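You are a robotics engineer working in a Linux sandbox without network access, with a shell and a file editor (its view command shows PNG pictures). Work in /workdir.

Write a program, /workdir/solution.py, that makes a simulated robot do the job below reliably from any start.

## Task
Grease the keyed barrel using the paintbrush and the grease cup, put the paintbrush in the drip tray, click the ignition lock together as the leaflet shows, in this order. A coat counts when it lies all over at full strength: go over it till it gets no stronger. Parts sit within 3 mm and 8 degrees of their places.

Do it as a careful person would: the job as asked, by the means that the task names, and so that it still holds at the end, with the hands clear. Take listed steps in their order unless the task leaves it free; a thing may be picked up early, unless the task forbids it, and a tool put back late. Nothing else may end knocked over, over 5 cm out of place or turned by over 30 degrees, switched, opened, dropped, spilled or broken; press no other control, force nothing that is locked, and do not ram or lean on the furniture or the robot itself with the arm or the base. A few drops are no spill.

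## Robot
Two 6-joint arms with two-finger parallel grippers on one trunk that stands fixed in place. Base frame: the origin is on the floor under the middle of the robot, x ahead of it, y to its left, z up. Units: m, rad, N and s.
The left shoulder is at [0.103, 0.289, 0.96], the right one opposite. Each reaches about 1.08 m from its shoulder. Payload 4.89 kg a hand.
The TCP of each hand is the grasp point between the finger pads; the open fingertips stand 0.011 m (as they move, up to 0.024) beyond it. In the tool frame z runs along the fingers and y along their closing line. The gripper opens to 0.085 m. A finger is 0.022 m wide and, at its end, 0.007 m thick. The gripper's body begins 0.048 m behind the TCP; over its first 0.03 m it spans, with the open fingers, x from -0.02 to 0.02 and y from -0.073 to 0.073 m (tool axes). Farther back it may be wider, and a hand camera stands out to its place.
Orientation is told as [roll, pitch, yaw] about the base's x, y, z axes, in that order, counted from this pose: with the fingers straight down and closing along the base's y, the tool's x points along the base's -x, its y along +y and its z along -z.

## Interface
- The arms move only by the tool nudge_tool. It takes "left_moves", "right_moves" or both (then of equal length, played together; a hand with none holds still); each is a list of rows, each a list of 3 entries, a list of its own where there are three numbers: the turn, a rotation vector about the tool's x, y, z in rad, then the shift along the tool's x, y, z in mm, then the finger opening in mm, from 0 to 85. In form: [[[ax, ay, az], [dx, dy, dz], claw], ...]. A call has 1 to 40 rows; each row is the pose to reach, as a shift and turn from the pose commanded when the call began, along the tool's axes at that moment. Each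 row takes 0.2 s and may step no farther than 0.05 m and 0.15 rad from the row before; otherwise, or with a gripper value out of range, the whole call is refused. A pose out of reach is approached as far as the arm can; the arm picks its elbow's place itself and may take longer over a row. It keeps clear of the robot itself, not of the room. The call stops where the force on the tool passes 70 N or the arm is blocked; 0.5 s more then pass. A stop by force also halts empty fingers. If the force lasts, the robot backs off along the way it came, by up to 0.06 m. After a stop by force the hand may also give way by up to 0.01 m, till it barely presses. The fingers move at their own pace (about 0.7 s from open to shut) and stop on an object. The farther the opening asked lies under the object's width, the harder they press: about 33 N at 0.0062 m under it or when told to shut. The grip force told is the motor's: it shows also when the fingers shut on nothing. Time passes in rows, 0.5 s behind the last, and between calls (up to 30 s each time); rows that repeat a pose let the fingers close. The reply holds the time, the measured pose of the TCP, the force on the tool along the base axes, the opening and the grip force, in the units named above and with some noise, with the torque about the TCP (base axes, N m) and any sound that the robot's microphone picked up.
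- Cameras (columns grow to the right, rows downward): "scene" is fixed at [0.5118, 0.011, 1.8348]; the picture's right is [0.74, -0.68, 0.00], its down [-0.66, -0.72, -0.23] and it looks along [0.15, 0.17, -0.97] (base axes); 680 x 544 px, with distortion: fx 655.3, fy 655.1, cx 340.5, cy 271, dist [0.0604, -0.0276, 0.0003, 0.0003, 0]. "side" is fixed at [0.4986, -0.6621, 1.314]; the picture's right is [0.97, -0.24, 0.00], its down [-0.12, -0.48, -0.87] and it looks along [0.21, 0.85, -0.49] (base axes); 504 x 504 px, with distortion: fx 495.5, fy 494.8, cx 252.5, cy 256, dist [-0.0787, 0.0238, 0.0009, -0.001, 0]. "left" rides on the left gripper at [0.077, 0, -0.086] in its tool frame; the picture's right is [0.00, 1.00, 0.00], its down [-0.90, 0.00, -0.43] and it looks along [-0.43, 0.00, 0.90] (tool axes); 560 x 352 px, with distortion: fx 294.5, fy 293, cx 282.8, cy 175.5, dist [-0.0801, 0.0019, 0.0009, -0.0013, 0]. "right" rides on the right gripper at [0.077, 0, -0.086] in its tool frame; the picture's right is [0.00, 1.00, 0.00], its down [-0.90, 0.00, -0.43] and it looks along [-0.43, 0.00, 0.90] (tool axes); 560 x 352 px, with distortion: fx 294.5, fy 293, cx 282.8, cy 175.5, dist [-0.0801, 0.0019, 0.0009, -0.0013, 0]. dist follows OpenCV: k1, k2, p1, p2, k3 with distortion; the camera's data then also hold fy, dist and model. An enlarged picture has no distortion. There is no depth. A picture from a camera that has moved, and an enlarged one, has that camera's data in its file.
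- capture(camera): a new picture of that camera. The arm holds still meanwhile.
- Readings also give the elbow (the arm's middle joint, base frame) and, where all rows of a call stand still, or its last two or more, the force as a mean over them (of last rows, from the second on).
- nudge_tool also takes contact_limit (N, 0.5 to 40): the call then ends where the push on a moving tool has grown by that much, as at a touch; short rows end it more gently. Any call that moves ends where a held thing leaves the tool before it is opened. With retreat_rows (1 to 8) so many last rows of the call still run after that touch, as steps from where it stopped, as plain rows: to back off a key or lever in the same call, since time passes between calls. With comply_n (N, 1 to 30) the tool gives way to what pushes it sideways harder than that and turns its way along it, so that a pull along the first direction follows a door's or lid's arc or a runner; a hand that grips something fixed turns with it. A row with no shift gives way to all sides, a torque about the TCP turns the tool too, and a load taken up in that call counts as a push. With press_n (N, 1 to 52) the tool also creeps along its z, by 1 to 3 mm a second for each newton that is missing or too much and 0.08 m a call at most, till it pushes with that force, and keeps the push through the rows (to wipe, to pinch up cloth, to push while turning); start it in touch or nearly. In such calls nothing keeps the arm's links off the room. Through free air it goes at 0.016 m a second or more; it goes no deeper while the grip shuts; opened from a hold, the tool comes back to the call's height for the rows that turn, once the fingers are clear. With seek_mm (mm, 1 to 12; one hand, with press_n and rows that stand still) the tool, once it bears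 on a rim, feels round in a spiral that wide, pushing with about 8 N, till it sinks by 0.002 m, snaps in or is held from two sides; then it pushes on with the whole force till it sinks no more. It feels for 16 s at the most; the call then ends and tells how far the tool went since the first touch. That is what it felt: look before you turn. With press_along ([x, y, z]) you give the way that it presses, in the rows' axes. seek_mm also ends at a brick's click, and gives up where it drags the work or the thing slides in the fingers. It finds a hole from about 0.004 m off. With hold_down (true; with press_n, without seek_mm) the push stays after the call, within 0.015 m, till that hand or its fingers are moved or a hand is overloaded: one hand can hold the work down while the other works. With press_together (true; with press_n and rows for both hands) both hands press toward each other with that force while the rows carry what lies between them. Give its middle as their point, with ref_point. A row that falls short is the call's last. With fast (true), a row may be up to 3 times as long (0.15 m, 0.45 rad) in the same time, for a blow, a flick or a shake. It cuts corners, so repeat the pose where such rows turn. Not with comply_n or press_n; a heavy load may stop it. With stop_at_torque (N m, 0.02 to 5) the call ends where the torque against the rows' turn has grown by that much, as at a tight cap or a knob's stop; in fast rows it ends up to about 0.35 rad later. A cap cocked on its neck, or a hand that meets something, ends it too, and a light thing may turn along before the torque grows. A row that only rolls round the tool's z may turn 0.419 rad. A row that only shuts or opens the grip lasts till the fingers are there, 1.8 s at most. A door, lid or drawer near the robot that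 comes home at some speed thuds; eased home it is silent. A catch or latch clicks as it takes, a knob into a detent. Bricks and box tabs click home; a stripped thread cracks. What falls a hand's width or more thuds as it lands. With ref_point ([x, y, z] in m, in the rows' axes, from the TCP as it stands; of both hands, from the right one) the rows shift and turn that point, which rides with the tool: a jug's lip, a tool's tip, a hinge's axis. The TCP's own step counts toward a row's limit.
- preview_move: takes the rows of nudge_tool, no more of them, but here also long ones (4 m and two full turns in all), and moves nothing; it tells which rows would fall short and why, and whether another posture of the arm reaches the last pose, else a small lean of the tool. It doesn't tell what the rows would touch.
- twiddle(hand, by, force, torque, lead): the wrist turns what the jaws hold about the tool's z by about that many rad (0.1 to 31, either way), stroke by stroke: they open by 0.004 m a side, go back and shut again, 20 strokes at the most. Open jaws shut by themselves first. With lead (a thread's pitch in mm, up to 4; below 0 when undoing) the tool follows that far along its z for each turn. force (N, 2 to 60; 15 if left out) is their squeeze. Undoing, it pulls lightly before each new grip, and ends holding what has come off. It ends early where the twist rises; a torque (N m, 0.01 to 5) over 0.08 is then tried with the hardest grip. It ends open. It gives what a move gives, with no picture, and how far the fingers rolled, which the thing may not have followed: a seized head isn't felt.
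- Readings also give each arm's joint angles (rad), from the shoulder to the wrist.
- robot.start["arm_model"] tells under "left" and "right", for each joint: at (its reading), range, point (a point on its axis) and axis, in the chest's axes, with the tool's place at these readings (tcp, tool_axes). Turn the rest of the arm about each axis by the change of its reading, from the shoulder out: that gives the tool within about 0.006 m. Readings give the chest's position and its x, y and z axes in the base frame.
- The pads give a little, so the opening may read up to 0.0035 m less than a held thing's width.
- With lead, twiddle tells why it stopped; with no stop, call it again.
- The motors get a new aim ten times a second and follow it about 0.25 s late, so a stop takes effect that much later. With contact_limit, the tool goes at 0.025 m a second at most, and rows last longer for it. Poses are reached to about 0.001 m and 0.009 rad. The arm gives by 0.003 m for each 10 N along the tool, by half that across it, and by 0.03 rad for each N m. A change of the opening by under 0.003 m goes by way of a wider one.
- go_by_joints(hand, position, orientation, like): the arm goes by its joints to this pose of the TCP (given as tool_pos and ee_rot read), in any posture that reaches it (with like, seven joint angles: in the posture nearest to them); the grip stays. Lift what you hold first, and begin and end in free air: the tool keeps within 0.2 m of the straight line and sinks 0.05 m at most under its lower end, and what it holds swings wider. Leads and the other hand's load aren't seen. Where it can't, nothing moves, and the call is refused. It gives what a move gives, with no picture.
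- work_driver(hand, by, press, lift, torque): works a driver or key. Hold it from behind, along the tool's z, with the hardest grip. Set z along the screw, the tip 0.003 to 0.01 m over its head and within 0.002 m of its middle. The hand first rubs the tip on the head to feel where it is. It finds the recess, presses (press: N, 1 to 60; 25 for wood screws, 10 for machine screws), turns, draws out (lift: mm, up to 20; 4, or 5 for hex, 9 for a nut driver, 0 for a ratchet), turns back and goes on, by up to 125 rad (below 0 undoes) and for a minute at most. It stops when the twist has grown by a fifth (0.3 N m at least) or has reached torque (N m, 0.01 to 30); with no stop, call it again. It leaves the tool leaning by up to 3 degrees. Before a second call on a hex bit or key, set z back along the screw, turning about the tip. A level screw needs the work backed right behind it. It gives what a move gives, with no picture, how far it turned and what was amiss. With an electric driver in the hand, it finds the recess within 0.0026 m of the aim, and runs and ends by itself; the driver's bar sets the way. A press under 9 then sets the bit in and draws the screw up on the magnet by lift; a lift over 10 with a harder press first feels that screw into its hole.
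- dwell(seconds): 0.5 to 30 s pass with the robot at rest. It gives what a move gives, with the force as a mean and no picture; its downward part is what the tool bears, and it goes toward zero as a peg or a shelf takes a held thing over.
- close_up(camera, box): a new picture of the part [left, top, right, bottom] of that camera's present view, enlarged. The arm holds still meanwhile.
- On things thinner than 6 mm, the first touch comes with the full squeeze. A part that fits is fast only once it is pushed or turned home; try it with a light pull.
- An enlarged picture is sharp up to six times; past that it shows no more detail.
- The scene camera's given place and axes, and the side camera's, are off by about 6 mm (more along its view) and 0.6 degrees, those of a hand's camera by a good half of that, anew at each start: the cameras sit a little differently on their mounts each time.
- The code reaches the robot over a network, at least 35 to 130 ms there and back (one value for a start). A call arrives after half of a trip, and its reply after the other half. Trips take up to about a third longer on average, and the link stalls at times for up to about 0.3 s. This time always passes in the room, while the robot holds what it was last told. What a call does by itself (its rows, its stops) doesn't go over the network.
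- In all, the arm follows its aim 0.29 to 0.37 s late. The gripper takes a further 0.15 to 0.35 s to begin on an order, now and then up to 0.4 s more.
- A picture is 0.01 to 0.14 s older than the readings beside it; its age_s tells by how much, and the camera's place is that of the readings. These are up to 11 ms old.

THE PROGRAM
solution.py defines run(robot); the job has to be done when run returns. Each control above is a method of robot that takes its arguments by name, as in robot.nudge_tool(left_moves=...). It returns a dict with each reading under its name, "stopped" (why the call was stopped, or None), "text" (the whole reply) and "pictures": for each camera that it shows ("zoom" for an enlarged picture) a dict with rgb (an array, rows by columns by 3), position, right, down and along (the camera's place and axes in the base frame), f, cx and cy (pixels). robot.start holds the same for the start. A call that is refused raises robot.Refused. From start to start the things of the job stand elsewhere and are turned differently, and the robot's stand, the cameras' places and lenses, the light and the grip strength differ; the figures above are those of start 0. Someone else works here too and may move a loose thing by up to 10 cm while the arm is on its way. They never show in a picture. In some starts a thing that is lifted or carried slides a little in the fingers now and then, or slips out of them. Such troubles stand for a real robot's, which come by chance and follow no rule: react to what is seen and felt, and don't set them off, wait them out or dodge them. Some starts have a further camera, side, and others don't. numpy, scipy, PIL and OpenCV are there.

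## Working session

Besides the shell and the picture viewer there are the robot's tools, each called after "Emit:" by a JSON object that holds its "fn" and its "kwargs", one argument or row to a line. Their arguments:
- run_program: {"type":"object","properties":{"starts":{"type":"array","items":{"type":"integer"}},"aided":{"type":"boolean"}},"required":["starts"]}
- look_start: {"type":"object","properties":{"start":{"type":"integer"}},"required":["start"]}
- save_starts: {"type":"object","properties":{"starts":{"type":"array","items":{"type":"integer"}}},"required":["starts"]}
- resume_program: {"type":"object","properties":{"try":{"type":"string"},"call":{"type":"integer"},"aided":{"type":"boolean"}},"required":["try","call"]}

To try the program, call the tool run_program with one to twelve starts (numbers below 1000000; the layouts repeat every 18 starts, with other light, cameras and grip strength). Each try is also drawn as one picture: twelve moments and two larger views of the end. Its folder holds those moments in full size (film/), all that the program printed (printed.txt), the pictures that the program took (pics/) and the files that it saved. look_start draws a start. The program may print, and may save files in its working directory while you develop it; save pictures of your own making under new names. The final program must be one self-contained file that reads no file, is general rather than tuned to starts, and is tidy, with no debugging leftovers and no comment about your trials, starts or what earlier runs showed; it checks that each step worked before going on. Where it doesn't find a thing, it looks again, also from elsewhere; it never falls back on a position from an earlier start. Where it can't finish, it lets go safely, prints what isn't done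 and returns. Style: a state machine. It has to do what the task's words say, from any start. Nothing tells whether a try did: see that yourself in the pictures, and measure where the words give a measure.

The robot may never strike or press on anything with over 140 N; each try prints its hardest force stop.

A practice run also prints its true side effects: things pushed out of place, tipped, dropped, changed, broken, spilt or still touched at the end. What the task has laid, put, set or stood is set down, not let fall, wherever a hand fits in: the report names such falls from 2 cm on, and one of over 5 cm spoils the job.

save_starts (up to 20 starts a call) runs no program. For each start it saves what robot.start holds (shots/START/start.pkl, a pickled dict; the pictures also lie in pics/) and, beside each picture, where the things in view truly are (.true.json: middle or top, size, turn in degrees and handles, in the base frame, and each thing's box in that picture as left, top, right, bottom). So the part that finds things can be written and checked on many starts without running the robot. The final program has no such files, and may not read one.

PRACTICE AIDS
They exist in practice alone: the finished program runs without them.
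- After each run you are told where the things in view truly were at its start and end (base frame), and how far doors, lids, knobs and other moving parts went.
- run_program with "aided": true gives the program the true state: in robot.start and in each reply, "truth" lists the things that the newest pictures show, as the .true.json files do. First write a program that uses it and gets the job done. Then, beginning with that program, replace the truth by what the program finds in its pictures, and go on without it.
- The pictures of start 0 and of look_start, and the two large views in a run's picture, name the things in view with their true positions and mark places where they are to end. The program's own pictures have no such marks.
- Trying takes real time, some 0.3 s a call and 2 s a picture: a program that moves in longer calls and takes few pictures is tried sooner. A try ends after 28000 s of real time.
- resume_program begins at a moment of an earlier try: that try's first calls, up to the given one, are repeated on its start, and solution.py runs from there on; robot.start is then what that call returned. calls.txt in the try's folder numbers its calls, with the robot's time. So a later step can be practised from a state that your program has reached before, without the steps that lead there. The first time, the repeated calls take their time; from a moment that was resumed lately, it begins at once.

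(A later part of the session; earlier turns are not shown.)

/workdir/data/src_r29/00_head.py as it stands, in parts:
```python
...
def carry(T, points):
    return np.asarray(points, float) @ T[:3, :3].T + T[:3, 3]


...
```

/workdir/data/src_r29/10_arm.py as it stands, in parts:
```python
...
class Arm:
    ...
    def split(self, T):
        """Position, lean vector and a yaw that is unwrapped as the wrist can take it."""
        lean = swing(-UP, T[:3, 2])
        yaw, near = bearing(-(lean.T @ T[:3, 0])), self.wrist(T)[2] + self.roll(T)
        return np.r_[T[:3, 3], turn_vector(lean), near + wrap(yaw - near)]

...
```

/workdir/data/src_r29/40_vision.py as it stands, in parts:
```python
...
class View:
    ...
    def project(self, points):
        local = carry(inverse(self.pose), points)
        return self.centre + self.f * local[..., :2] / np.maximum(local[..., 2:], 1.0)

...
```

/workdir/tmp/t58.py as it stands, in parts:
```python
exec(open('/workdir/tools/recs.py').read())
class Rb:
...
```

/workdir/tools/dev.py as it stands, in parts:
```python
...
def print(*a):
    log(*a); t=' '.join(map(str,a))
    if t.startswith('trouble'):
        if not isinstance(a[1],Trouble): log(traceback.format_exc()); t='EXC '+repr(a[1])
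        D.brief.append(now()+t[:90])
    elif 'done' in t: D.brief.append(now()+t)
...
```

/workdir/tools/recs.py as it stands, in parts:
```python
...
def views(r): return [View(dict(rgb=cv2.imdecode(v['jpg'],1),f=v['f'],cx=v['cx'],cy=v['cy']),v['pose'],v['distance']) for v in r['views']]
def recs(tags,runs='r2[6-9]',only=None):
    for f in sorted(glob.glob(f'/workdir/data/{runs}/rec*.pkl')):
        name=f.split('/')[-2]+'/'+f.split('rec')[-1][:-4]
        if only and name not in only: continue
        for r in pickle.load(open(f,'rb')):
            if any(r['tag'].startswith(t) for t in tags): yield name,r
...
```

```bash
cd /workdir; export OMP_NUM_THREADS=1; sed -n 155,215p src/40_vision.py; ls data data/r29 data/r28; cat > tmp/t60.py <<'E'
exec(open('/workdir/tools/recs.py').read())
seen={}
for n,r in recs(['over']):
    L=int(n.split('/')[1])%18
    if L not in seen: seen[L]=(n,r)
ims=[]
for L in sorted(seen):
    n,r=seen[L]; v=views(r)[0]
    im=v.rgb.astype(np.uint8).copy()
    for x in (165,195,225):
        p=v.project(carry(r['nest'],[(x,-260,0),(x,250,0)])).astype(int); cv2.line(im,tuple(p[0]),tuple(p[1]),(255,0,0),1)
    im=cv2.resize(im[:, 380:],None,fx=.5,fy=.5,interpolation=cv2.INTER_AREA)
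    cv2.putText(im,str(L),(3,20),0,.7,(255,0,255),2); ims.append(im)
print(sorted(seen), ims[0].shape)
h=min(i.shape[0] for i in ims); w=min(i.shape[1] for i in ims); ims=[i[:h,:w] for i in ims]
while len(ims)%9: ims.append(0*ims[0])
cv2.imwrite('tmp/o.png',np.vstack([np.hstack(ims[k:k+9]) for k in range(0,len(ims),9)])[...,::-1])
E
python3 tmp/t60.py
```

```text
    """One view straight down, between two corners of a level, from views that share their eye."""
    eye = views[0].eye
    xs, ys = np.arange(low[0], high[0], 1 / scale), np.arange(high[1], low[1], -1 / scale)
    ground = np.dstack([*np.meshgrid(xs, ys), np.full((len(ys), len(xs)), height)])
    total, weight = 0.0, 1e-6
    for view in views:
        pixels = view.project(ground)
        inside = np.minimum(pixels, view.size - 1 - pixels).min(axis=2, keepdims=True)
        share = np.clip(inside, 1e-2, 40) ** 2 * view.f ** 4
        total, weight = total + share * sample(view.rgb, pixels), weight + share
    picture = dict(rgb=total / weight, f=scale * (eye[2] - height),
                   cx=scale * (eye[0] - xs[0]), cy=scale * (ys[0] - eye[1]))
    return View(picture, frame(eye, np.diag([1.0, -1.0, -1.0])), eye[2] - height)


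def solve(jacobian, offsets, weights, scale, prior, pull):
    """A robust least-squares step that is drawn towards pull with the prior's stiffness."""
    errors = np.zeros(len(offsets))
    for _ in range(5):
        w = weights / (1 + (errors / scale) ** 2) / max(scale, 0.3) ** 2 / 8
        step = np.linalg.solve(jacobian.T @ (w[:, None] * jacobian) + prior,
                               jacobian.T @ (w * offsets) + prior @ pull)
        errors = offsets - jacobian @ step
    return step


def agreement(offsets, weights, reach):
    return float(np.mean(np.sqrt(weights) * np.exp(-(offsets / (0.6 * reach)) ** 2)))


def grip_stiffness(hand, pose, grip):
    """The prior of a held thing, which slides and pivots on the pads but stays between them."""
    lever = carry(hand, (0, 0, 18)) - pose[:3, 3]
    at_pads = np.block([[np.eye(3), np.cross(np.eye(3), lever).T], [np.zeros((3, 3)), np.eye(3)]])
    spreads = np.array([2.0, 0.7, 2.0, 0.02, 0.08, grip.roll])
    scaled = np.kron(np.eye(2), hand[:3, :3].T) @ at_pads / spreads[:, None]
    return scaled.T @ scaled


def fit(shape, guess, views, prior, reaches=(4, 3, 2, 1.3, 0.8, 0.6), screens=()):
    """The pose at which the shape lies on the edges in the pictures."""
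    pose, errors = guess, np.zeros(3 * len(views))
    shares = np.kron(np.eye(len(views)) - 1 / len(views), np.eye(3)).reshape(len(views), 3, -1)
    prior = block_diag(prior, np.eye(len(errors)) / VIEW_ERROR ** 2)
    for reach in reaches:
        found = []
        for view, share in zip(views, shares):
            points, across, offsets, weights = view.match(shape, shifted(pose, share @ errors), reach, screens)
            found.append((np.hstack([across, np.cross(points - pose[:3, 3], across), across @ share]), offsets, weights))
        jacobian, offsets, weights = (np.concatenate(column) for column in zip(*found))
        if len(offsets) < 10:
            return guess
        step = solve(jacobian, offsets, weights, 0.35 * reach, prior, np.r_[difference(guess, pose), -errors])
        pose, errors = nudged(pose, step[:6]), errors + step[6:]
    return pose


class Sighting:
    """A pose with the mean and the net sum of the support that some views give it, less any doubt."""

    def __init__(self, shape, pose, views, screens, doubt=0.0):
data:
cal0.pkl
cal1.pkl
cal10.pkl
cal11.pkl
cal12.pkl
cal13.pkl
cal14.pkl
cal15.pkl
cal16.pkl
cal17.pkl
cal2.pkl
cal3.pkl
cal4.pkl
cal5.pkl
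cal6.pkl
cal7.pkl
cal8.pkl
cal9.pkl
close0.pkl
close1.pkl
close10.pkl
close11.pkl
close12.pkl
close13.pkl
close14.pkl
close15.pkl
close16.pkl
close17.pkl
close2.pkl
close3.pkl
close4.pkl
close5.pkl
close6.pkl
close7.pkl
close8.pkl
close9.pkl
d0.pkl
d1.pkl
d10.pkl
d11.pkl
d12.pkl
d13.pkl
d14.pkl
d15.pkl
d16.pkl
d17.pkl
d2.pkl
d3.pkl
d4.pkl
d5.pkl
d6.pkl
d7.pkl
d8.pkl
d9.pkl
hand.pkl
mosaics.pkl
r24
r25
r26
r27
r28
r29
scan0.pkl
scan1.pkl
scan10.pkl
scan11.pkl
scan12.pkl
scan13.pkl
scan14.pkl
scan15.pkl
scan16.pkl
scan17.pkl
scan2.pkl
scan3.pkl
scan4.pkl
scan5.pkl
scan6.pkl
scan7.pkl
scan8.pkl
scan9.pkl
side16.pkl
src_r25
src_r27
src_r28
src_r29

data/r28:
log20.txt
log23.txt
log24.txt
log25.txt
log26.txt
log27.txt
log28.txt
log29.txt
log30.txt
log31.txt
log32.txt
log35.txt
rec20.pkl
rec23.pkl
rec24.pkl
rec25.pkl
rec26.pkl
rec27.pkl
rec28.pkl
rec29.pkl
rec30.pkl
rec31.pkl
rec32.pkl
rec35.pkl

data/r29:
log36.txt
log37.txt
log38.txt
log39.txt
log40.txt
log42.txt
log43.txt
log45.txt
log46.txt
log47.txt
log51.txt
log52.txt
rec36.pkl
rec37.pkl
rec38.pkl
rec39.pkl
rec40.pkl
rec42.pkl
rec43.pkl
rec45.pkl
rec46.pkl
rec47.pkl
rec51.pkl
rec52.pkl
[0, 1, 2, 3, 4, 5, 6, 7, 8, 9, 10, 11, 12, 13, 14, 15, 16, 17] (555, 200, 3)
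```

View /workdir/tmp/o.png

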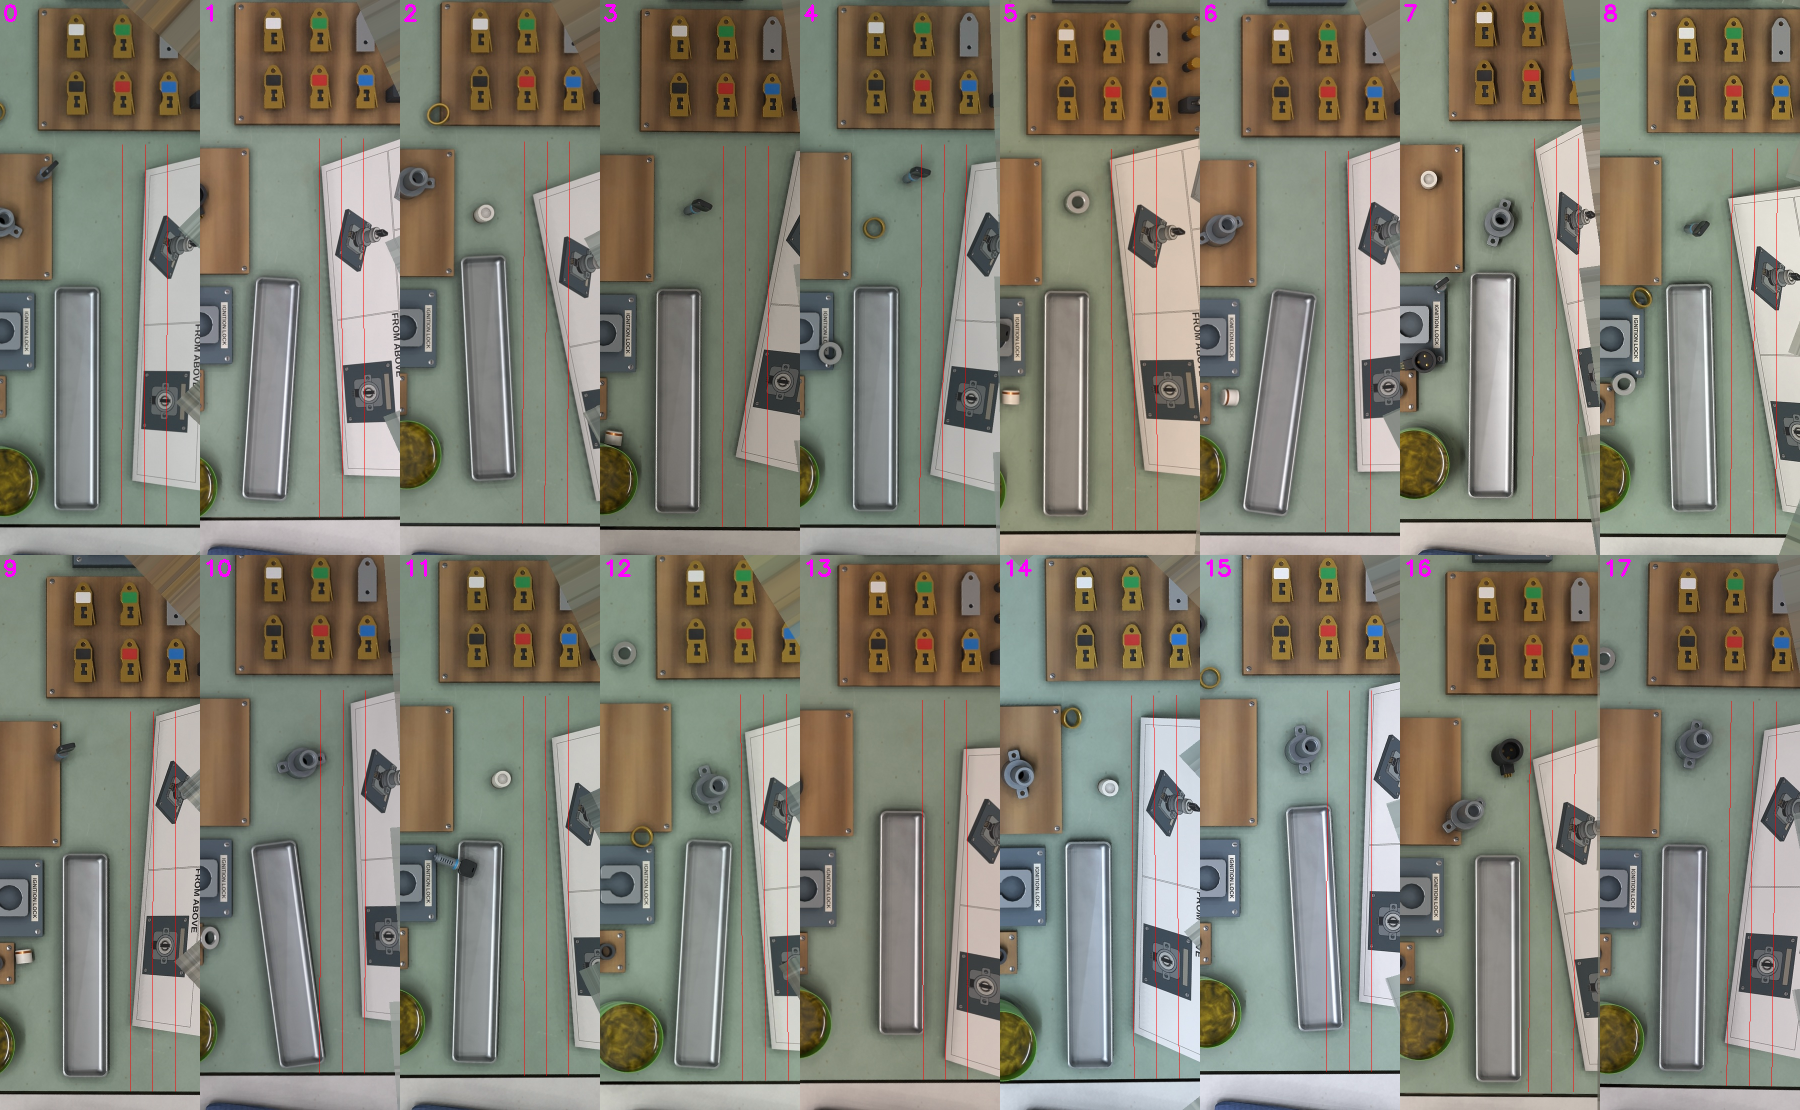

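```bash
cd /workdir; export OMP_NUM_THREADS=1; sed -n 215,250p src/40_vision.py; grep -h "weigh paintbrush" data/r29/log*.txt data/r28/log*.txt | cut -c1-190 | head -120; cat tmp/t55.py
```

```text
    def __init__(self, shape, pose, views, screens, doubt=0.0):
        support = np.concatenate([view.support(shape, pose, screens) for view in views]) - doubt
        self.pose, self.score, self.evidence = pose, support.mean(), np.sum(support - 0.25)


def best_of(shape, poses, views, screens):
    return max((Sighting(shape, pose, views, screens) for pose in poses), key=lambda seen: seen.evidence)


def meeting(views, points, near):
    """Where the lines of sight through the points, one for each view, meet; as near to a place as they leave free."""
    normal, pull = 0.003 * np.eye(3), np.zeros(3)
    for view, point in zip(views, points):
        ray = unit(point - view.eye)
        across = np.eye(3) - np.outer(ray, ray)
        normal, pull = normal + across, pull + across @ (point - near)
    return near + np.linalg.solve(normal, pull)


def candidates(shape, guesses, views, radius, prior, screens):
    """The likeliest few poses of a shape that lies within the radius of one of the guessed poses."""
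    def slid(guess, reach):
        middle = carry(guess, shape.middle)
        poses, scores = zip(*(view.search(shape, guess, reach, 1.5, screens=screens) for view in views))
        return sum(scores), shifted(guess, meeting(views, [carry(p, shape.middle) for p in poses], middle) - middle)

    for reach, keep in ((radius, 24), (2.5, 4)):
        tried = sorted((slid(guess, reach) for guess in guesses), key=lambda entry: -entry[0])
        guesses = [pose for _, pose in tried[:keep]]
    return [fit(shape, pose, views, prior, screens=screens) for pose in guesses]


def polish(thing, poses, views, prior, screens):
    """The best close fit from these poses; what is not round is also tried turned a little, if the prior lets it."""
    shape = thing.shape
    seen = best_of(shape, [fit(shape, pose, views, prior, FINE, screens) for pose in poses], views, screens)
 240.7 #90     weigh paintbrush [-140.    99.9   62.8] t91 y-47 s0.56 v2 tool d[-0.6 -0.4 -0.8][ 0.  -0.9  0. ] | err[ 0.1 -0.8 -0.6] Tt1 Ty43.0
 271.7 #102    weigh paintbrush [-140.3   99.9   61.9] t90 y-46 s0.57 v2 tool d[-0.3  0.3 -0.3][-0.3 -0.1 -0.1] | err[ 0.3 -0.3 -1.2] Tt3 Ty43.0
 343.2 #131    weigh paintbrush [-138.2  100.1   62.9] t90 y-47 s0.57 v2 tool d[-0.1 -0.1  0.1][0.  0.2 0. ] | err[ 0.8 -0.6 -0.4] Tt6 Ty43.0
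 375.8 #143    weigh paintbrush [-139.4   99.    62.4] t90 y-47 s0.54 v2 tool d[ 0.3 -0.7 -0.4][ 0.5 -0.   0.1] | err[-0.1 -1.  -0.1] Tt7 Ty43.0
 446.2 #172    weigh paintbrush [-140.   101.1   64.1] t90 y-46 s0.54 v2 tool d[-0.1  0.1  0.3][-0.   0.1 -0. ] | err[ 0.3 -0.8 -0.9] Tt10 Ty43.0
 477.1 #184    weigh paintbrush [-141.5  101.7   62.6] t90 y-46 s0.56 v2 tool d[-0.5  0.8  0.2][-0.5  0.1 -0.1] | err[ 0.3 -0.8 -0.1] Tt11 Ty43.0
 242.6 #91     weigh paintbrush [-142.2  102.7   63.1] t90 y-50 s0.54 v2 tool d[-1.4 -0.4 -0. ][0.3 0.3 0.1] | err[-0.6 -1.1  0.6] Tt15 Ty40.0
 274.3 #103    weigh paintbrush [-141.4  101.2   65.2] t91 y-50 s0.50 v2 tool d[-0.7  0.4 -0.9][-0.1 -0.7 -0. ] | err[-0.8 -0.7  0.9] Tt16 Ty40.0
 342.5 #132    weigh paintbrush [-139.2   99.8   63.3] t90 y-50 s0.50 v2 tool d[ 0.1 -0.5 -0.3][ 0.3 -0.3  0.1] | err[-0.6 -0.1  0.3] Tt23 Ty40.0
 373.0 #144    weigh paintbrush [-139.2  101.5   60.4] t89 y-49 s0.55 v2 tool d[-0.5 -0.3  0.2][-0.   0.5  0. ] | err[-0.3 -0.7  0.8] Tt36 Ty41.0
 231.3 #88     weigh paintbrush [-143.   103.5   62.3] t90 y-58 s0.49 v2 tool d[-0.1 -0.4 -0.3][ 0.2 -0.1  0. ] | err[-1.3 -1.2  0.4] Tt23 Ty31.0
 261.6 #99     weigh paintbrush [-143.6  103.7   61.8] t90 y-58 s0.43 v2 tool d[ 0.3 -0.3 -0.3][0.2 0.1 0. ] | err[-1.5 -1.5  0.2] Tt35 Ty32.0
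 334.0 #129    weigh paintbrush [-143.7  104.4   60.7] t91 y-58 s0.43 v2 tool d[-0.  -0.2  0.1][ 0.5 -0.6  0.1] | err[-1.6  0.1 -1.8] Tt37 Ty33.0
 365.2 #141    weigh paintbrush [-142.7  102.9   62. ] t89 y-58 s0.48 v2 tool d[-0.3 -0.4  0.9][0.1 0.6 0. ] | err[-0.6 -0.4 -1.4] Tt38 Ty33.0
 234.4 #89     weigh paintbrush [-50.4 114.3  70.6] t90 y-44 s0.49 v2 tool d[ 0.1 -0.8 -0.8][ 0.2 -0.5  0.1] | err[-0.9 -1.1  0.8] Tt1 Ty47.0
 264.3 #99     weigh paintbrush [-51.  115.3  70.2] t90 y-44 s0.56 v2 tool d[-0.   0.5 -0. ][-0.2 -0.2 -0. ] | err[-0.3 -0.2  1.2] Tt1 Ty47.0
 331.9 #127    weigh paintbrush [-49.1 114.8  68.9] t90 y-44 s0.54 v2 tool d[ 0.3 -0.3  0.3][0.2 0.3 0.1] | err[-0.4 -0.6  1.5] Tt0 Ty47.0
 361.2 #138    weigh paintbrush [-49.5 114.6  69.2] t90 y-44 s0.49 v2 tool d[ 0.  -0.2  0.5][0.1 0.3 0. ] | err[-0.5 -0.3  0.6] Tt1 Ty47.0
 229.2 #89     weigh paintbrush [-54.1 102.8  70.1] t90 y-53 s0.53 v2 tool d[-0.1 -0.1 -0.4][ 0.1 -0.1  0. ] | err[-0.9 -0.4  0.9] Tt2 Ty37.0
 259.8 #100    weigh paintbrush [-49.2 103.   67.8] t89 y-53 s0.53 v2 tool d[-0.1 -0.1  0.5][0.2 0.6 0.1] | err[-1.1 -0.2  2.3] Tt3 Ty37.0
 327.2 #128    weigh paintbrush [-53.3 103.9  69.8] t90 y-53 s0.51 v2 tool d[-0.1  0.4 -0.1][-0.2  0.3 -0.1] | err[-0.2 -0.4  3.5] Tt4 Ty37.0
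 357.4 #140    weigh paintbrush [-53.  101.1  70.7] t91 y-53 s0.51 v2 tool d[-0.9 -0.1 -1.3][-0.  -1.3 -0. ] | err[-0.9 -0.1  1.2] Tt5 Ty37.0
 246.8 #91     weigh paintbrush [-134.4  253.6   67.2] t91 y-37 s0.41 v2 tool d[-8.8  0.6 -2.3][ 0.2 -0.9  0. ] | err[1.9 4.7 5.4] Tt7 Ty53.0
 366.7 #141    weigh paintbrush [-142.5  247.6   68.9] t91 y-36 s0.44 v2 tool d[-3.2  2.5 -7.1][-1.  -0.5 -0.3] | err[1.6 3.3 6.1] Tt13 Ty53.0
 528.0 #216    weigh paintbrush [-140.5  245.1   67.2] t93 y-37 s0.45 v2 tool d[ 0.5 -1.  -6. ][ 0.5 -2.9  0.2] | err[-0.1 -0.8 -1.4] Tt19 Ty53.0
 558.0 #226    weigh paintbrush [-139.9  250.8   63. ] t90 y-37 s0.49 v2 tool d[-3.   1.9 -0.1][-0.6  0.2 -0.2] | err[ 0.3  2.  -0.3] Tt21 Ty53.0
 627.8 #254    weigh paintbrush [-137.7  245.9   62. ] t90 y-38 s0.48 v2 tool d[ 0.1 -0.2 -0.1][0.  0.2 0. ] | err[0.7 1.5 0.4] Tt27 Ty52.0
 661.7 #266    weigh paintbrush [-136.6  247.8   62.3] t90 y-37 s0.31 v2 tool d[-0.6 -0.5  0.6][ 0.3 -0.6  0.1] | err[ 1.3  2.1 -1.3] Tt29 Ty53.0
 225.4 #89     weigh paintbrush [-36.7 100.2  67.1] t90 y-49 s0.49 v2 tool d[-0.3  0.2 -0.3][-0.2 -0.4 -0.1] | err[-1.9 -2.   0.4] Tt5 Ty41.0
 255.2 #100    weigh paintbrush [-36.8  98.9  70. ] t90 y-49 s0.51 v2 tool d[-0.4 -0.4 -0.8][ 0.  -0.2  0. ] | err[-1.8 -1.4 -0.8] Tt35 Ty40.0
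 326.4 #130    weigh paintbrush [-33.7 107.   73.1] t90 y-49 s0.52 v2 tool d[-5.5  1.9 -1.3][-0.3  0.2 -0.1] | err[0.9 1.9 2.6] Tt37 Ty41.0
 358.5 #142    weigh paintbrush [-35.1 101.5  69.9] t90 y-50 s0.28 v2 tool d[ 0.1 -0.6  0.1][0.4 0.1 0.1] | err[1.3 1.7 3. ] Tt37 Ty40.0
 469.8 #200    weigh paintbrush [-36.3 102.6  70.9] t90 y-49 s0.45 v2 tool d[ 0.4 -0.3 -0.7][-0.   0.4  0. ] | err[-0.2  0.1  1.4] Tt36 Ty41.0
 500.9 #211    weigh paintbrush [-37.3 100.7  69.5] t90 y-49 s0.41 v2 tool d[ 0.2  0.4 -0.4][-0.2 -0.1 -0.1] | err[-0.1 -0.  -0.3] Tt37 Ty41.0
 229.9 #89     weigh paintbrush [-51.5 100.8  68.7] t90 y-52 s0.53 v2 tool d[-0.5 -0.4  0.1][0.3 0.2 0.1] | err[-0.9 -1.1  0.6] Tt0 Ty38.0
 261.1 #100    weigh paintbrush [-50.8 103.2  74. ] t91 y-52 s0.51 v2 tool d[-0.9  0.4 -0.1][-0.3 -0.9 -0.1] | err[-0.3  0.4 -0.7] Tt0 Ty38.0
 330.1 #130    weigh paintbrush [-50.3 100.1  66.8] t90 y-53 s0.52 v2 tool d[ 0.2 -0.4  0.2][0.5 0.2 0.1] | err[-1.1 -0.2 -0.4] Tt2 Ty38.0
 361.7 #141    weigh paintbrush [-52.3 101.3  70. ] t89 y-53 s0.54 v2 tool d[ 0.3 -0.5 -0.1][0.3 0.6 0.1] | err[-1.  -0.2  0.7] Tt6 Ty38.0
 238.1 #91     weigh paintbrush [-50.9 130.   72.7] t91 y-46 s0.49 v2 tool d[-1.  -0.5 -1. ][ 0.2 -0.9  0.1] | err[-0.8 -0.7  0.7] Tt2 Ty44.0
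 269.4 #102    weigh paintbrush [-49.7 131.6  72. ] t91 y-46 s0.53 v2 tool d[-0.7  0.1 -1.3][-0.1 -0.9 -0. ] | err[-0.3  0.5 -0.3] Tt1 Ty45.0
 340.3 #132    weigh paintbrush [-49.8 131.9  71.3] t91 y-45 s0.41 v2 tool d[-0.8 -0.  -0.5][-0.  -0.8 -0. ] | err[ 1.1  1.2 -2.5] Tt10 Ty44.0
 372.7 #144    weigh paintbrush [-50.9 131.9  69.3] t90 y-46 s0.48 v2 tool d[ 0.1  0.  -0.6][-0.1 -0.2 -0. ] | err[ 1.2  0.1 -2.1] Tt11 Ty44.0
 367.3 #138    weigh paintbrush [-20.8 116.2  70.2] t90 y-48 s0.58 v2 tool d[-1.1  0.   0.7][0.1 0.2 0. ] | err[-0.2  0.1  0.4] Tt8 Ty42.0
 395.9 #149    weigh paintbrush [-21.4 116.8  71. ] t90 y-48 s0.55 v2 tool d[ 0.2  0.2 -0.9][-0.1 -0.5 -0. ] | err[-0.4 -0.8  0.1] Tt11 Ty42.0
 464.4 #179    weigh paintbrush [-21.  115.9  69.3] t90 y-48 s0.52 v2 tool d[ 0.3 -0.1  0.2][0.1 0.3 0. ] | err[-1.  -0.6  0.1] Tt16 Ty42.0
 494.1 #190    weigh paintbrush [-21.  115.7  70.7] t90 y-48 s0.52 v2 tool d[-0.3 -0.   0.4][-0.1  0.  -0. ] | err[ 0.2 -0.  -0.4] Tt25 Ty42.0
 381.2 #115    weigh paintbrush [-172.5   42.1   65.8] t91 y-53 s0.59 v2 tool d[-1.3  0.1 -3.4][-0.6 -0.8 -0.1] | err[-0.5 -0.8  1.2] Tt3 Ty36.0
 410.8 #127    weigh paintbrush [-170.9   42.    61.3] t90 y-54 s0.56 v2 tool d[-0.4 -0.1  0.7][ 0.  -0.2  0. ] | err[ 0.1 -0.4  0.1] Tt3 Ty35.0
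 483.6 #158    weigh paintbrush [-172.6   42.6   62.5] t90 y-53 s0.56 v2 tool d[-0.4 -0.1  0.4][-0.1 -0.3 -0.1] | err[ 0.5 -0.4 -0.8] Tt3 Ty36.0
 513.5 #169    weigh paintbrush [-175.2   41.    62.7] t90 y-54 s0.59 v2 tool d[ 1.   0.2 -0.8][0.  0.4 0. ] | err[-0.1 -1.7  0.6] Tt3 Ty35.0
 253.8 #91     weigh paintbrush [-47.8 148.7  76.3] t90 y-50 s0.41 v2 tool d[-6.3 -0.8 -2.8][ 0.4 -0.3  0.1] | err[1.6 1.1 4.2] Tt42 Ty40.0
 357.5 #140    weigh paintbrush [-49.1 148.4  78.1] t91 y-50 s0.41 v2 tool d[-7.4  0.  -5.5][ 0.3 -1.   0.1] | err[3.8 3.3 6.3] Tt49 Ty40.0
 389.4 #150    weigh paintbrush [-51.2 146.2  68.4] t89 y-50 s0.39 v2 tool d[ 0.6 -0.6  1.3][0.3 0.8 0.1] | err[3.2 3.6 5.9] Tt44 Ty40.0
 460.6 #178    weigh paintbrush [-50.5 146.9  68.7] t90 y-50 s0.37 v2 tool d[-0.1 -0.3  0.4][0.1 0.2 0. ] | err[3.7 4.4 5.9] Tt41 Ty41.0
 490.4 #188    weigh paintbrush [-51.2 146.4  70.5] t90 y-50 s0.36 v2 tool d[-0.  -0.1 -0.8][ 0.  -0.3  0. ] | err[3.4 3.6 5.5] Tt40 Ty40.0
 737.3 #293    weigh paintbrush [-49.  146.4  76.1] t89 y-50 s0.36 v2 tool d[-4.5 -1.7 -4.1][1.  1.1 0.2] | err[5.2 4.2 8.1] Tt39 Ty40.0
 851.4 #340    weigh paintbrush [-49.4 144.4  77.1] t90 y-51 s0.33 v2 tool d[-4.4 -1.5 -6. ][1.  0.2 0.3] | err[5.  5.  7.2] Tt39 Ty40.0
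 881.8 #350    weigh paintbrush [-51.2 147.7  73.5] t90 y-50 s0.31 v2 tool d[-2.6  1.3 -2.9][ 0.3 -0.3  0.1] | err[ 4.8  6.5 10.8] Tt38 Ty40.0
 261.3 #90     weigh paintbrush [-140.7  104.7   62. ] t90 y-58 s0.50 v2 tool d[-2.5 -0.5  1.3][-0.  -0.2  0. ] | err[ 0.6 -0.7  0.3] Tt2 Ty32.0
 293.9 #102    weigh paintbrush [-143.8  100.4   62.5] t90 y-58 s0.50 v2 tool d[ 0.8  0.7 -0.7][ 0.   0.2 -0.4] | err[-0.6 -0.7  0.5] Tt1 Ty32.0
 368.5 #132    weigh paintbrush [-144.1  103.6   58.8] t89 y-57 s0.51 v2 tool d[0.5 1.  0.4][-0.   0.6 -0.7] | err[ 0.1 -1.1  1.4] Tt1 Ty32.0
 399.6 #144    weigh paintbrush [-141.8  102.8   61.4] t90 y-59 s0.52 v2 tool d[-0.4 -1.8  0.8][ 0.  -0.2  1.1] | err[ 0.2 -0.6 -0.2] Tt1 Ty31.0
 426.3 #160    weigh paintbrush [  9.6 191.   67.9] t90 y-45 s0.54 v2 tool d[-0.8  1.1  0.1][-0.1 -0.1 -0.8] | err[-0.1 -1.1 -0.8] Tt8 Ty45.0
 459.5 #172    weigh paintbrush [ 10.  191.4  68.5] t90 y-46 s0.51 v2 tool d[-0.5 -0.1  0.3][-0.  0.  0.] | err[-0.1 -1.2 -0.5] Tt10 Ty44.0
 646.9 #253    weigh paintbrush [  6.8 189.4  67.5] t86 y-45 s0.50 v2 tool d[1.  0.7 1.4][-0.2  4.3 -0.7] | err[ 0.4 -1.3  7.5] Tt28 Ty44.0
 773.2 #310    weigh paintbrush [ 11.2 189.8  71.9] t91 y-45 s0.51 v2 tool d[-1.3  0.2 -1. ][-0.  -0.7 -0.3] | err[-0.7 -1.  -0.6] Tt17 Ty44.0
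 802.3 #322    weigh paintbrush [ 10.5 191.1  70.2] t90 y-46 s0.51 v2 tool d[-0.4 -0.3  0. ][-0.   0.1  0.1] | err[ 0.2 -1.3  0.5] Tt19 Ty44.0
 898.8 #372    weigh paintbrush [  9.8 189.2  71. ] t91 y-46 s0.50 v2 tool d[-0.7 -0.6 -0.3][ 0.  -0.7  0.5] | err[-0.6  0.  -1.6] Tt19 Ty44.0
1028.5 #428    weigh paintbrush [  9.8 189.7  71.6] t90 y-45 s0.50 v2 tool d[-0.7  0.9 -0.8][-0.1 -0.3 -0.9] | err[ 0.4 -0.6 -0.4] Tt15 Ty44.0
1057.1 #439    weigh paintbrush [  9.2 189.8  69.4] t91 y-46 s0.51 v2 tool d[-0.  -0.7 -0.8][ 0.  -0.9  0.5] | err[-0.1 -1.5 -1.9] Tt17 Ty43.0
1125.8 #469    weigh paintbrush [ 11.2 189.8  71.4] t90 y-46 s0.49 v2 tool d[ 0.1 -1.  -0.5][0.  0.3 0.8] | err[-0.8 -0.8 -0.1] Tt21 Ty44.0
1155.3 #479    weigh paintbrush [  9.8 191.5  69.3] t89 y-46 s0.51 v2 tool d[-0.5 -0.1  0.3][0.  0.3 0.1] | err[-0.6 -0.8  0.4] Tt22 Ty44.0
 462.9 #179    weigh paintbrush [-137.   233.4   63.8] t91 y-39 s0.52 v2 tool d[-0.7 -0.9 -1.3][ 0.  -1.   0.8] | err[-0.9 -0.2 -0.8] Tt6 Ty52.0
 494.6 #190    weigh paintbrush [-138.1  233.1   62. ] t91 y-38 s0.49 v2 tool d[-0.2  0.4 -0.4][-0.  -0.4 -0.2] | err[-1.3 -1.  -1.4] Tt7 Ty52.0
 565.5 #219    weigh paintbrush [-136.1  234.    62. ] t90 y-39 s0.49 v2 tool d[-0.1 -0.1  0. ][0.  0.3 0.2] | err[-1.4 -0.1 -1.3] Tt16 Ty52.0
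 747.7 #298    weigh paintbrush [-136.5  234.2   63.7] t90 y-39 s0.45 v2 tool d[-0.7 -1.2 -0.1][ 0.  -0.1  0.8] | err[-0.6 -0.3 -0.2] Tt22 Ty51.0
 992.5 #405    weigh paintbrush [-138.5  234.    63.7] t90 y-38 s0.40 v2 tool d[-0.5  0.7 -0.3][-0.  -0.2 -0.5] | err[-0.3 -0.3 -1. ] Tt25 Ty52.0
1122.2 #461    weigh paintbrush [-136.8  233.9   73.8] t99 y-38 s0.37 v2 tool d[-6.8 -1.6 -9.2][-0.1 -8.5  0.4] | err[  1.1   0.7 -10.4] Tt37 Ty52.0
1154.8 #472    weigh paintbrush [-137.5  238.1   60.4] t92 y-37 s0.37 v2 tool d[-2.4  2.7  0.9][ 0.  -1.5 -1. ] | err[  0.5   1.3 -13.3] Tt38 Ty52.0
1312.6 #537    weigh paintbrush [-135.1  231.7   61.2] t90 y-39 s0.32 v2 tool d[-0.5 -1.2 -0.5][ 0.  -0.1  0.9] | err[ 1.3  2.7 -0.6] Tt35 Ty51.0
1343.9 #547    weigh paintbrush [-139.7  237.9   67. ] t90 y-36 s0.39 v2 tool d[-4.2  4.7 -5.3][-0.1 -0.8 -2.3] | err[1.9 2.7 3. ] Tt36 Ty52.0
1418.6 #576    weigh paintbrush [-140.3  233.    61.1] t90 y-38 s0.40 v2 tool d[0.7 0.2 0.3][-0.   0.3 -0.1] | err[1.7 2.8 3.9] Tt37 Ty51.0
1528.3 #626    weigh paintbrush [-138.   235.7   66.9] t90 y-37 s0.46 v2 tool d[-2.1  2.4 -4.9][ 0.  -0.4 -1.2] | err[0.8 1.9 3.1] Tt43 Ty52.0
1664.7 #685    weigh paintbrush [-139.5  236.5   67.6] t91 y-37 s0.43 v2 tool d[-4.4  1.6 -4.1][-0.  -1.5 -0.9] | err[2.2 1.8 1.3] Tt40 Ty52.0
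1698.8 #697    weigh paintbrush [-137.   227.3   64.6] t96 y-39 s0.34 v2 tool d[ 1.8 -3.4 -5.7][-0.  -6.1  0.3] | err[ 1.5 -2.7 -7.6] Tt39 Ty50.0
 254.4 #89     weigh paintbrush [-36.7 103.7  70. ] t90 y-49 s0.55 v2 tool d[-1.2  0.5  1.4][-0.   0.5 -0.5] | err[-0.5 -0.9  1.4] Tt1 Ty41.0
 283.6 #99     weigh paintbrush [-36.3  99.   69.8] t90 y-50 s0.52 v2 tool d[ 0.9 -1.5 -0.3][0.  0.3 0.9] | err[-0.8 -1.6  0.8] Tt2 Ty40.0
 355.1 #128    weigh paintbrush [-36.6  99.9  73.3] t90 y-50 s0.52 v2 tool d[ 0.2 -0.7  0. ][0.  0.1 0.4] | err[-1.1 -1.8  0.7] Tt5 Ty41.0
 385.5 #138    weigh paintbrush [-37.8 102.6  69.8] t90 y-49 s0.50 v2 tool d[-0.9  1.2  0.4][-0.  -0.3 -0.8] | err[-0.8 -0.8  0.1] Tt6 Ty41.0
 240.5 #87     weigh paintbrush [-35.5 146.5  70.3] t89 y-47 s0.56 v2 tool d[-1.2  0.3 -0. ][-0.   0.9 -0.3] | err[-0.4 -1.   1.8] Tt3 Ty42.0
 269.3 #97     weigh paintbrush [-36.5 144.4  70.6] t90 y-48 s0.51 v2 tool d[ 0.3 -1.  -0.4][-0.   0.1  0.6] | err[-0.9 -0.7  3.1] Tt4 Ty42.0
 337.6 #125    weigh paintbrush [-36.2 144.1  70.4] t91 y-48 s0.51 v2 tool d[ 0.2 -0.7 -0.8][ 0.  -0.8  0.6] | err[-1.5 -0.9  1.2] Tt5 Ty42.0
 368.6 #136    weigh paintbrush [-36.9 145.9  70.2] t90 y-47 s0.54 v2 tool d[-0.5  0.9  0.9][-0.   0.4 -0.7] | err[-0.5 -1.   1.7] Tt5 Ty43.0
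 249.5 #91     weigh paintbrush [-52.2 105.5  71.8] t90 y-52 s0.48 v2 tool d[-0.5  0.9  0.1][-0.   0.1 -0.6] | err[-1.7 -1.4  0.5] Tt1 Ty38.0
 278.5 #102    weigh paintbrush [-48.9 101.9  69.8] t89 y-54 s0.52 v2 tool d[ 0.2 -2.1  0.7][0.  0.7 1.2] | err[-0.9 -0.8  1.2] Tt5 Ty37.0
 348.8 #132    weigh paintbrush [-52.8 101.6  70.2] t90 y-52 s0.49 v2 tool d[ 0.2  0.  -0.5][-0.1 -0.2 -0.2] | err[-1.5 -2.1  0.6] Tt26 Ty38.0
 379.6 #143    weigh paintbrush [-49.6 103.7  67.7] t87 y-53 s0.42 v2 tool d[-0.3  0.4  2.6][0.3 3.4 0.3] | err[-0.6  1.   6.2] Tt35 Ty38.0
 252.7 #90     weigh paintbrush [-50.3 131.1  69.9] t86 y-46 s0.45 v2 tool d[-0.6  0.1  2. ][0.2 4.3 0.5] | err[-1.1  0.7  9. ] Tt4 Ty44.0
 284.8 #100    weigh paintbrush [-50.1 131.3  68.1] t89 y-46 s0.46 v2 tool d[0.4 0.3 0.9][ 0.   0.7 -0.2] | err[-1.5  0.   7.7] Tt7 Ty45.0
 352.5 #128    weigh paintbrush [-47.1 126.9  77.8] t95 y-48 s0.43 v2 tool d[-5.2 -4.9 -6.3][ 0.2 -5.5  2.3] | err[-0.3  1.3  3. ] Tt8 Ty45.0
 384.2 #139    weigh paintbrush [-73.4  94.2   3.4] t44 y-46 s0.34 v2 tool d[70.6 -6.4 38.2][ 0.3 46.9  0.3] | err[ 2.5 -3.  30. ] Tt9 Ty47.0
 384.8 #140    weigh paintbrush [-21.2 115.   69.9] t89 y-48 s0.53 v2 tool d[-0.4  0.3  0.4][ 0.   0.5 -0.2] | err[-1.1 -0.7  2.2] Tt2 Ty42.0
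 414.9 #152    weigh paintbrush [-23.5 117.6  69.2] t90 y-48 s0.46 v2 tool d[-0.5 -0.5 -0.4][ 0.1 -0.5  0.6] | err[-1.4 -0.1  2.4] Tt3 Ty43.0
 487.0 #182    weigh paintbrush [-20.3 114.   69.6] t91 y-47 s0.49 v2 tool d[-1.  -0.8  0.7][-0.1 -0.7 -0.3] | err[ 0.5 -0.5  0.3] Tt3 Ty43.0
 517.2 #192    weigh paintbrush [-24.2 115.8  71.3] t91 y-47 s0.53 v2 tool d[-0.1  1.7 -1.4][-0.  -0.8 -1.2] | err[ 0.1 -1.1  0.3] Tt3 Ty42.0
 248.9 #90     weigh paintbrush [-48.6 126.4  70.9] t90 y-38 s0.54 v2 tool d[-0.9 -0.  -1.7][-0.  -0.1 -0.4] | err[ 0.2 -1.   2.1] Tt2 Ty51.0
 278.6 #101    weigh paintbrush [-48.7 127.9  67.2] t90 y-39 s0.53 v2 tool d[ 0.9 -1.3  0. ][0.  0.3 0.8] | err[-0.7 -1.   1.8] Tt3 Ty51.0
 348.8 #130    weigh paintbrush [-49.1 128.   69.5] t90 y-39 s0.53 v2 tool d[ 0.3 -0.6  0.1][-0.1  0.1  0.4] | err[-0.8 -2.   1.4] Tt4 Ty52.0
 380.9 #142    weigh paintbrush [-50.3 131.1  70. ] t90 y-39 s0.55 v2 tool d[-0.2  1.   0.1][-0.   0.2 -0.6] | err[-0.7 -1.2  2.2] Tt6 Ty51.0
 252.9 #91     weigh paintbrush [-139.7  131.5   62.2] t90 y-56 s0.52 v2 tool d[-0.8 -1.3  0.8][ 0.  -0.3  0.5] | err[-0.1 -0.4 -0.4] Tt5 Ty34.0
 285.2 #103    weigh paintbrush [-142.8  132.5   60.6] t90 y-55 s0.51 v2 tool d[ 0.8  1.1 -0.6][-0.   0.3 -0.8] | err[-0.5 -1.7  0.9] Tt5 Ty35.0
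 354.8 #133    weigh paintbrush [-142.7  132.1   60.3] t90 y-56 s0.47 v2 tool d[0.2 0.3 0.4][-0.   0.4 -0.3] | err[-0.6 -1.6  1.1] Tt7 Ty34.0
 385.2 #145    weigh paintbrush [-142.8  132.6   60. ] t90 y-56 s0.47 v2 tool d[ 0.8 -1.  -0.4][ 0.  -0.   0.8] | err[-1.5 -0.7  0.5] Tt8 Ty34.0
 253.0 #88     weigh paintbrush [-48.2 277.9  62.4] t90 y-35 s0.52 v2 tool d[-0.9 -0.8 -1.4][ 0.  -0.5  0.5] | err[-0.7 -0.7  1. ] Tt1 Ty56.0
 286.6 #100    weigh paintbrush [-48.7 278.1  63.8] t91 y-34 s0.52 v2 tool d[-1.4  0.8 -1.3][ 0.  -0.7 -0.5] | err[-0.6 -0.6  1.6] Tt5 Ty55.0
 459.2 #171    weigh paintbrush [-48.  278.2  61.3] t90 y-34 s0.52 v2 tool d[-0.9  1.   0.1][-0.  -0.2 -0.8] | err[-0.3 -0.9  0.3] Tt4 Ty55.0
 489.4 #183    weigh paintbrush [-48.3 282.4  70.9] t92 y-34 s0.47 v2 tool d[-7.   1.9 -5. ][-0.1 -1.8 -1.3] | err[2.4 1.8 3.8] Tt5 Ty54.0
 624.9 #243    weigh paintbrush [-52.3 272.   64.9] t92 y-35 s0.42 v2 tool d[ 4.2 -1.1 -4.5][ 0.  -1.7  0.5] | err[-1.4 -2.8 -2.2] Tt18 Ty55.0
 803.1 #319    weigh paintbrush [-47.4 276.9  61.8] t91 y-35 s0.46 v2 tool d[-0.6  0.6 -1.4][-0.  -0.8 -0.4] | err[-1.8 -2.5 -0.6] Tt14 Ty55.0
 831.8 #330    weigh paintbrush [-46.7 280.6  67. ] t92 y-34 s0.51 v2 tool d[-6.6  0.2 -2.5][-0.  -1.8 -0.4] | err[1.8 0.7 0.3] Tt20 Ty55.0
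exec(open('/workdir/tools/recs.py').read())
data=[]
seat0=None
for name,r in recs(['ref_rush','wei_rush'],runs='r2[78]'):
    if r['tag']=='ref_rush': seat0=None; continue
    hand=r['arms'][1][0]
    if seat0 is None: seat0=inverse(hand)@r['guess']
    data.append((name,r,seat0))
data=data[::2]
V={'old':BRUSH,
 'taper':Shape([Round(2.2,0,8,top=4.1),Round(4.1,8,18),Round(3.9,18,48),Round(4.4,48,261,top=2.4)],pitch=2.0),
 'cone':Shape([Round(2.6,0,18,top=4.6),Round(3.9,18,48),Round(4.4,48,261,top=2.4)],pitch=2.0),
 'thin':Shape([Round(2.2,0,8,top=3.8),Round(3.8,8,18,top=3.2),Round(3.6,18,48,top=4),Round(3.7,48,100,top=4.1),Round(4.1,100,261,top=2.4)],pitch=1.3)}
G=Grip(8,83,110,roll=0.008)
for key in sys.argv[1:]:
    sh=V[key]; rows=[]; ims=[]
    for name,r,seat0 in data:
        b,E,th=world(r); vs=views(r); hand=r['arms'][1][0]; g=hand@seat0; th.shape=sh
        sc=E.screens(carry(g,sh.middle),th); prior=grip_stiffness(hand,g,G)
        s=polish(th,[g,*candidates(sh,[g],vs,8,prior,sc)],vs,prior,sc); T=s.pose
        d=T[:3,3]-g[:3,3]; ax=g[:3,2]; lat=unit(cross(UP,ax))
        rows.append([d@ax,d@lat,d[2],100*s.score,terr(r,th,T)@ax,terr(r,th,T)@lat,terr(r,th,T)[2]])
        if len(rows)%15==1: ims.append(draw(vs,[(sh,T,sc)],None))
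    R=np.array(rows); print(key,'mean',R.mean(0),'sd',R.std(0),'max',np.abs(R).max(0),'minscore',np.sort(R[:,3])[:5],flush=True)
    cv2.imwrite(f'tmp/m_{key}.jpg',np.vstack(ims[:3]))
```

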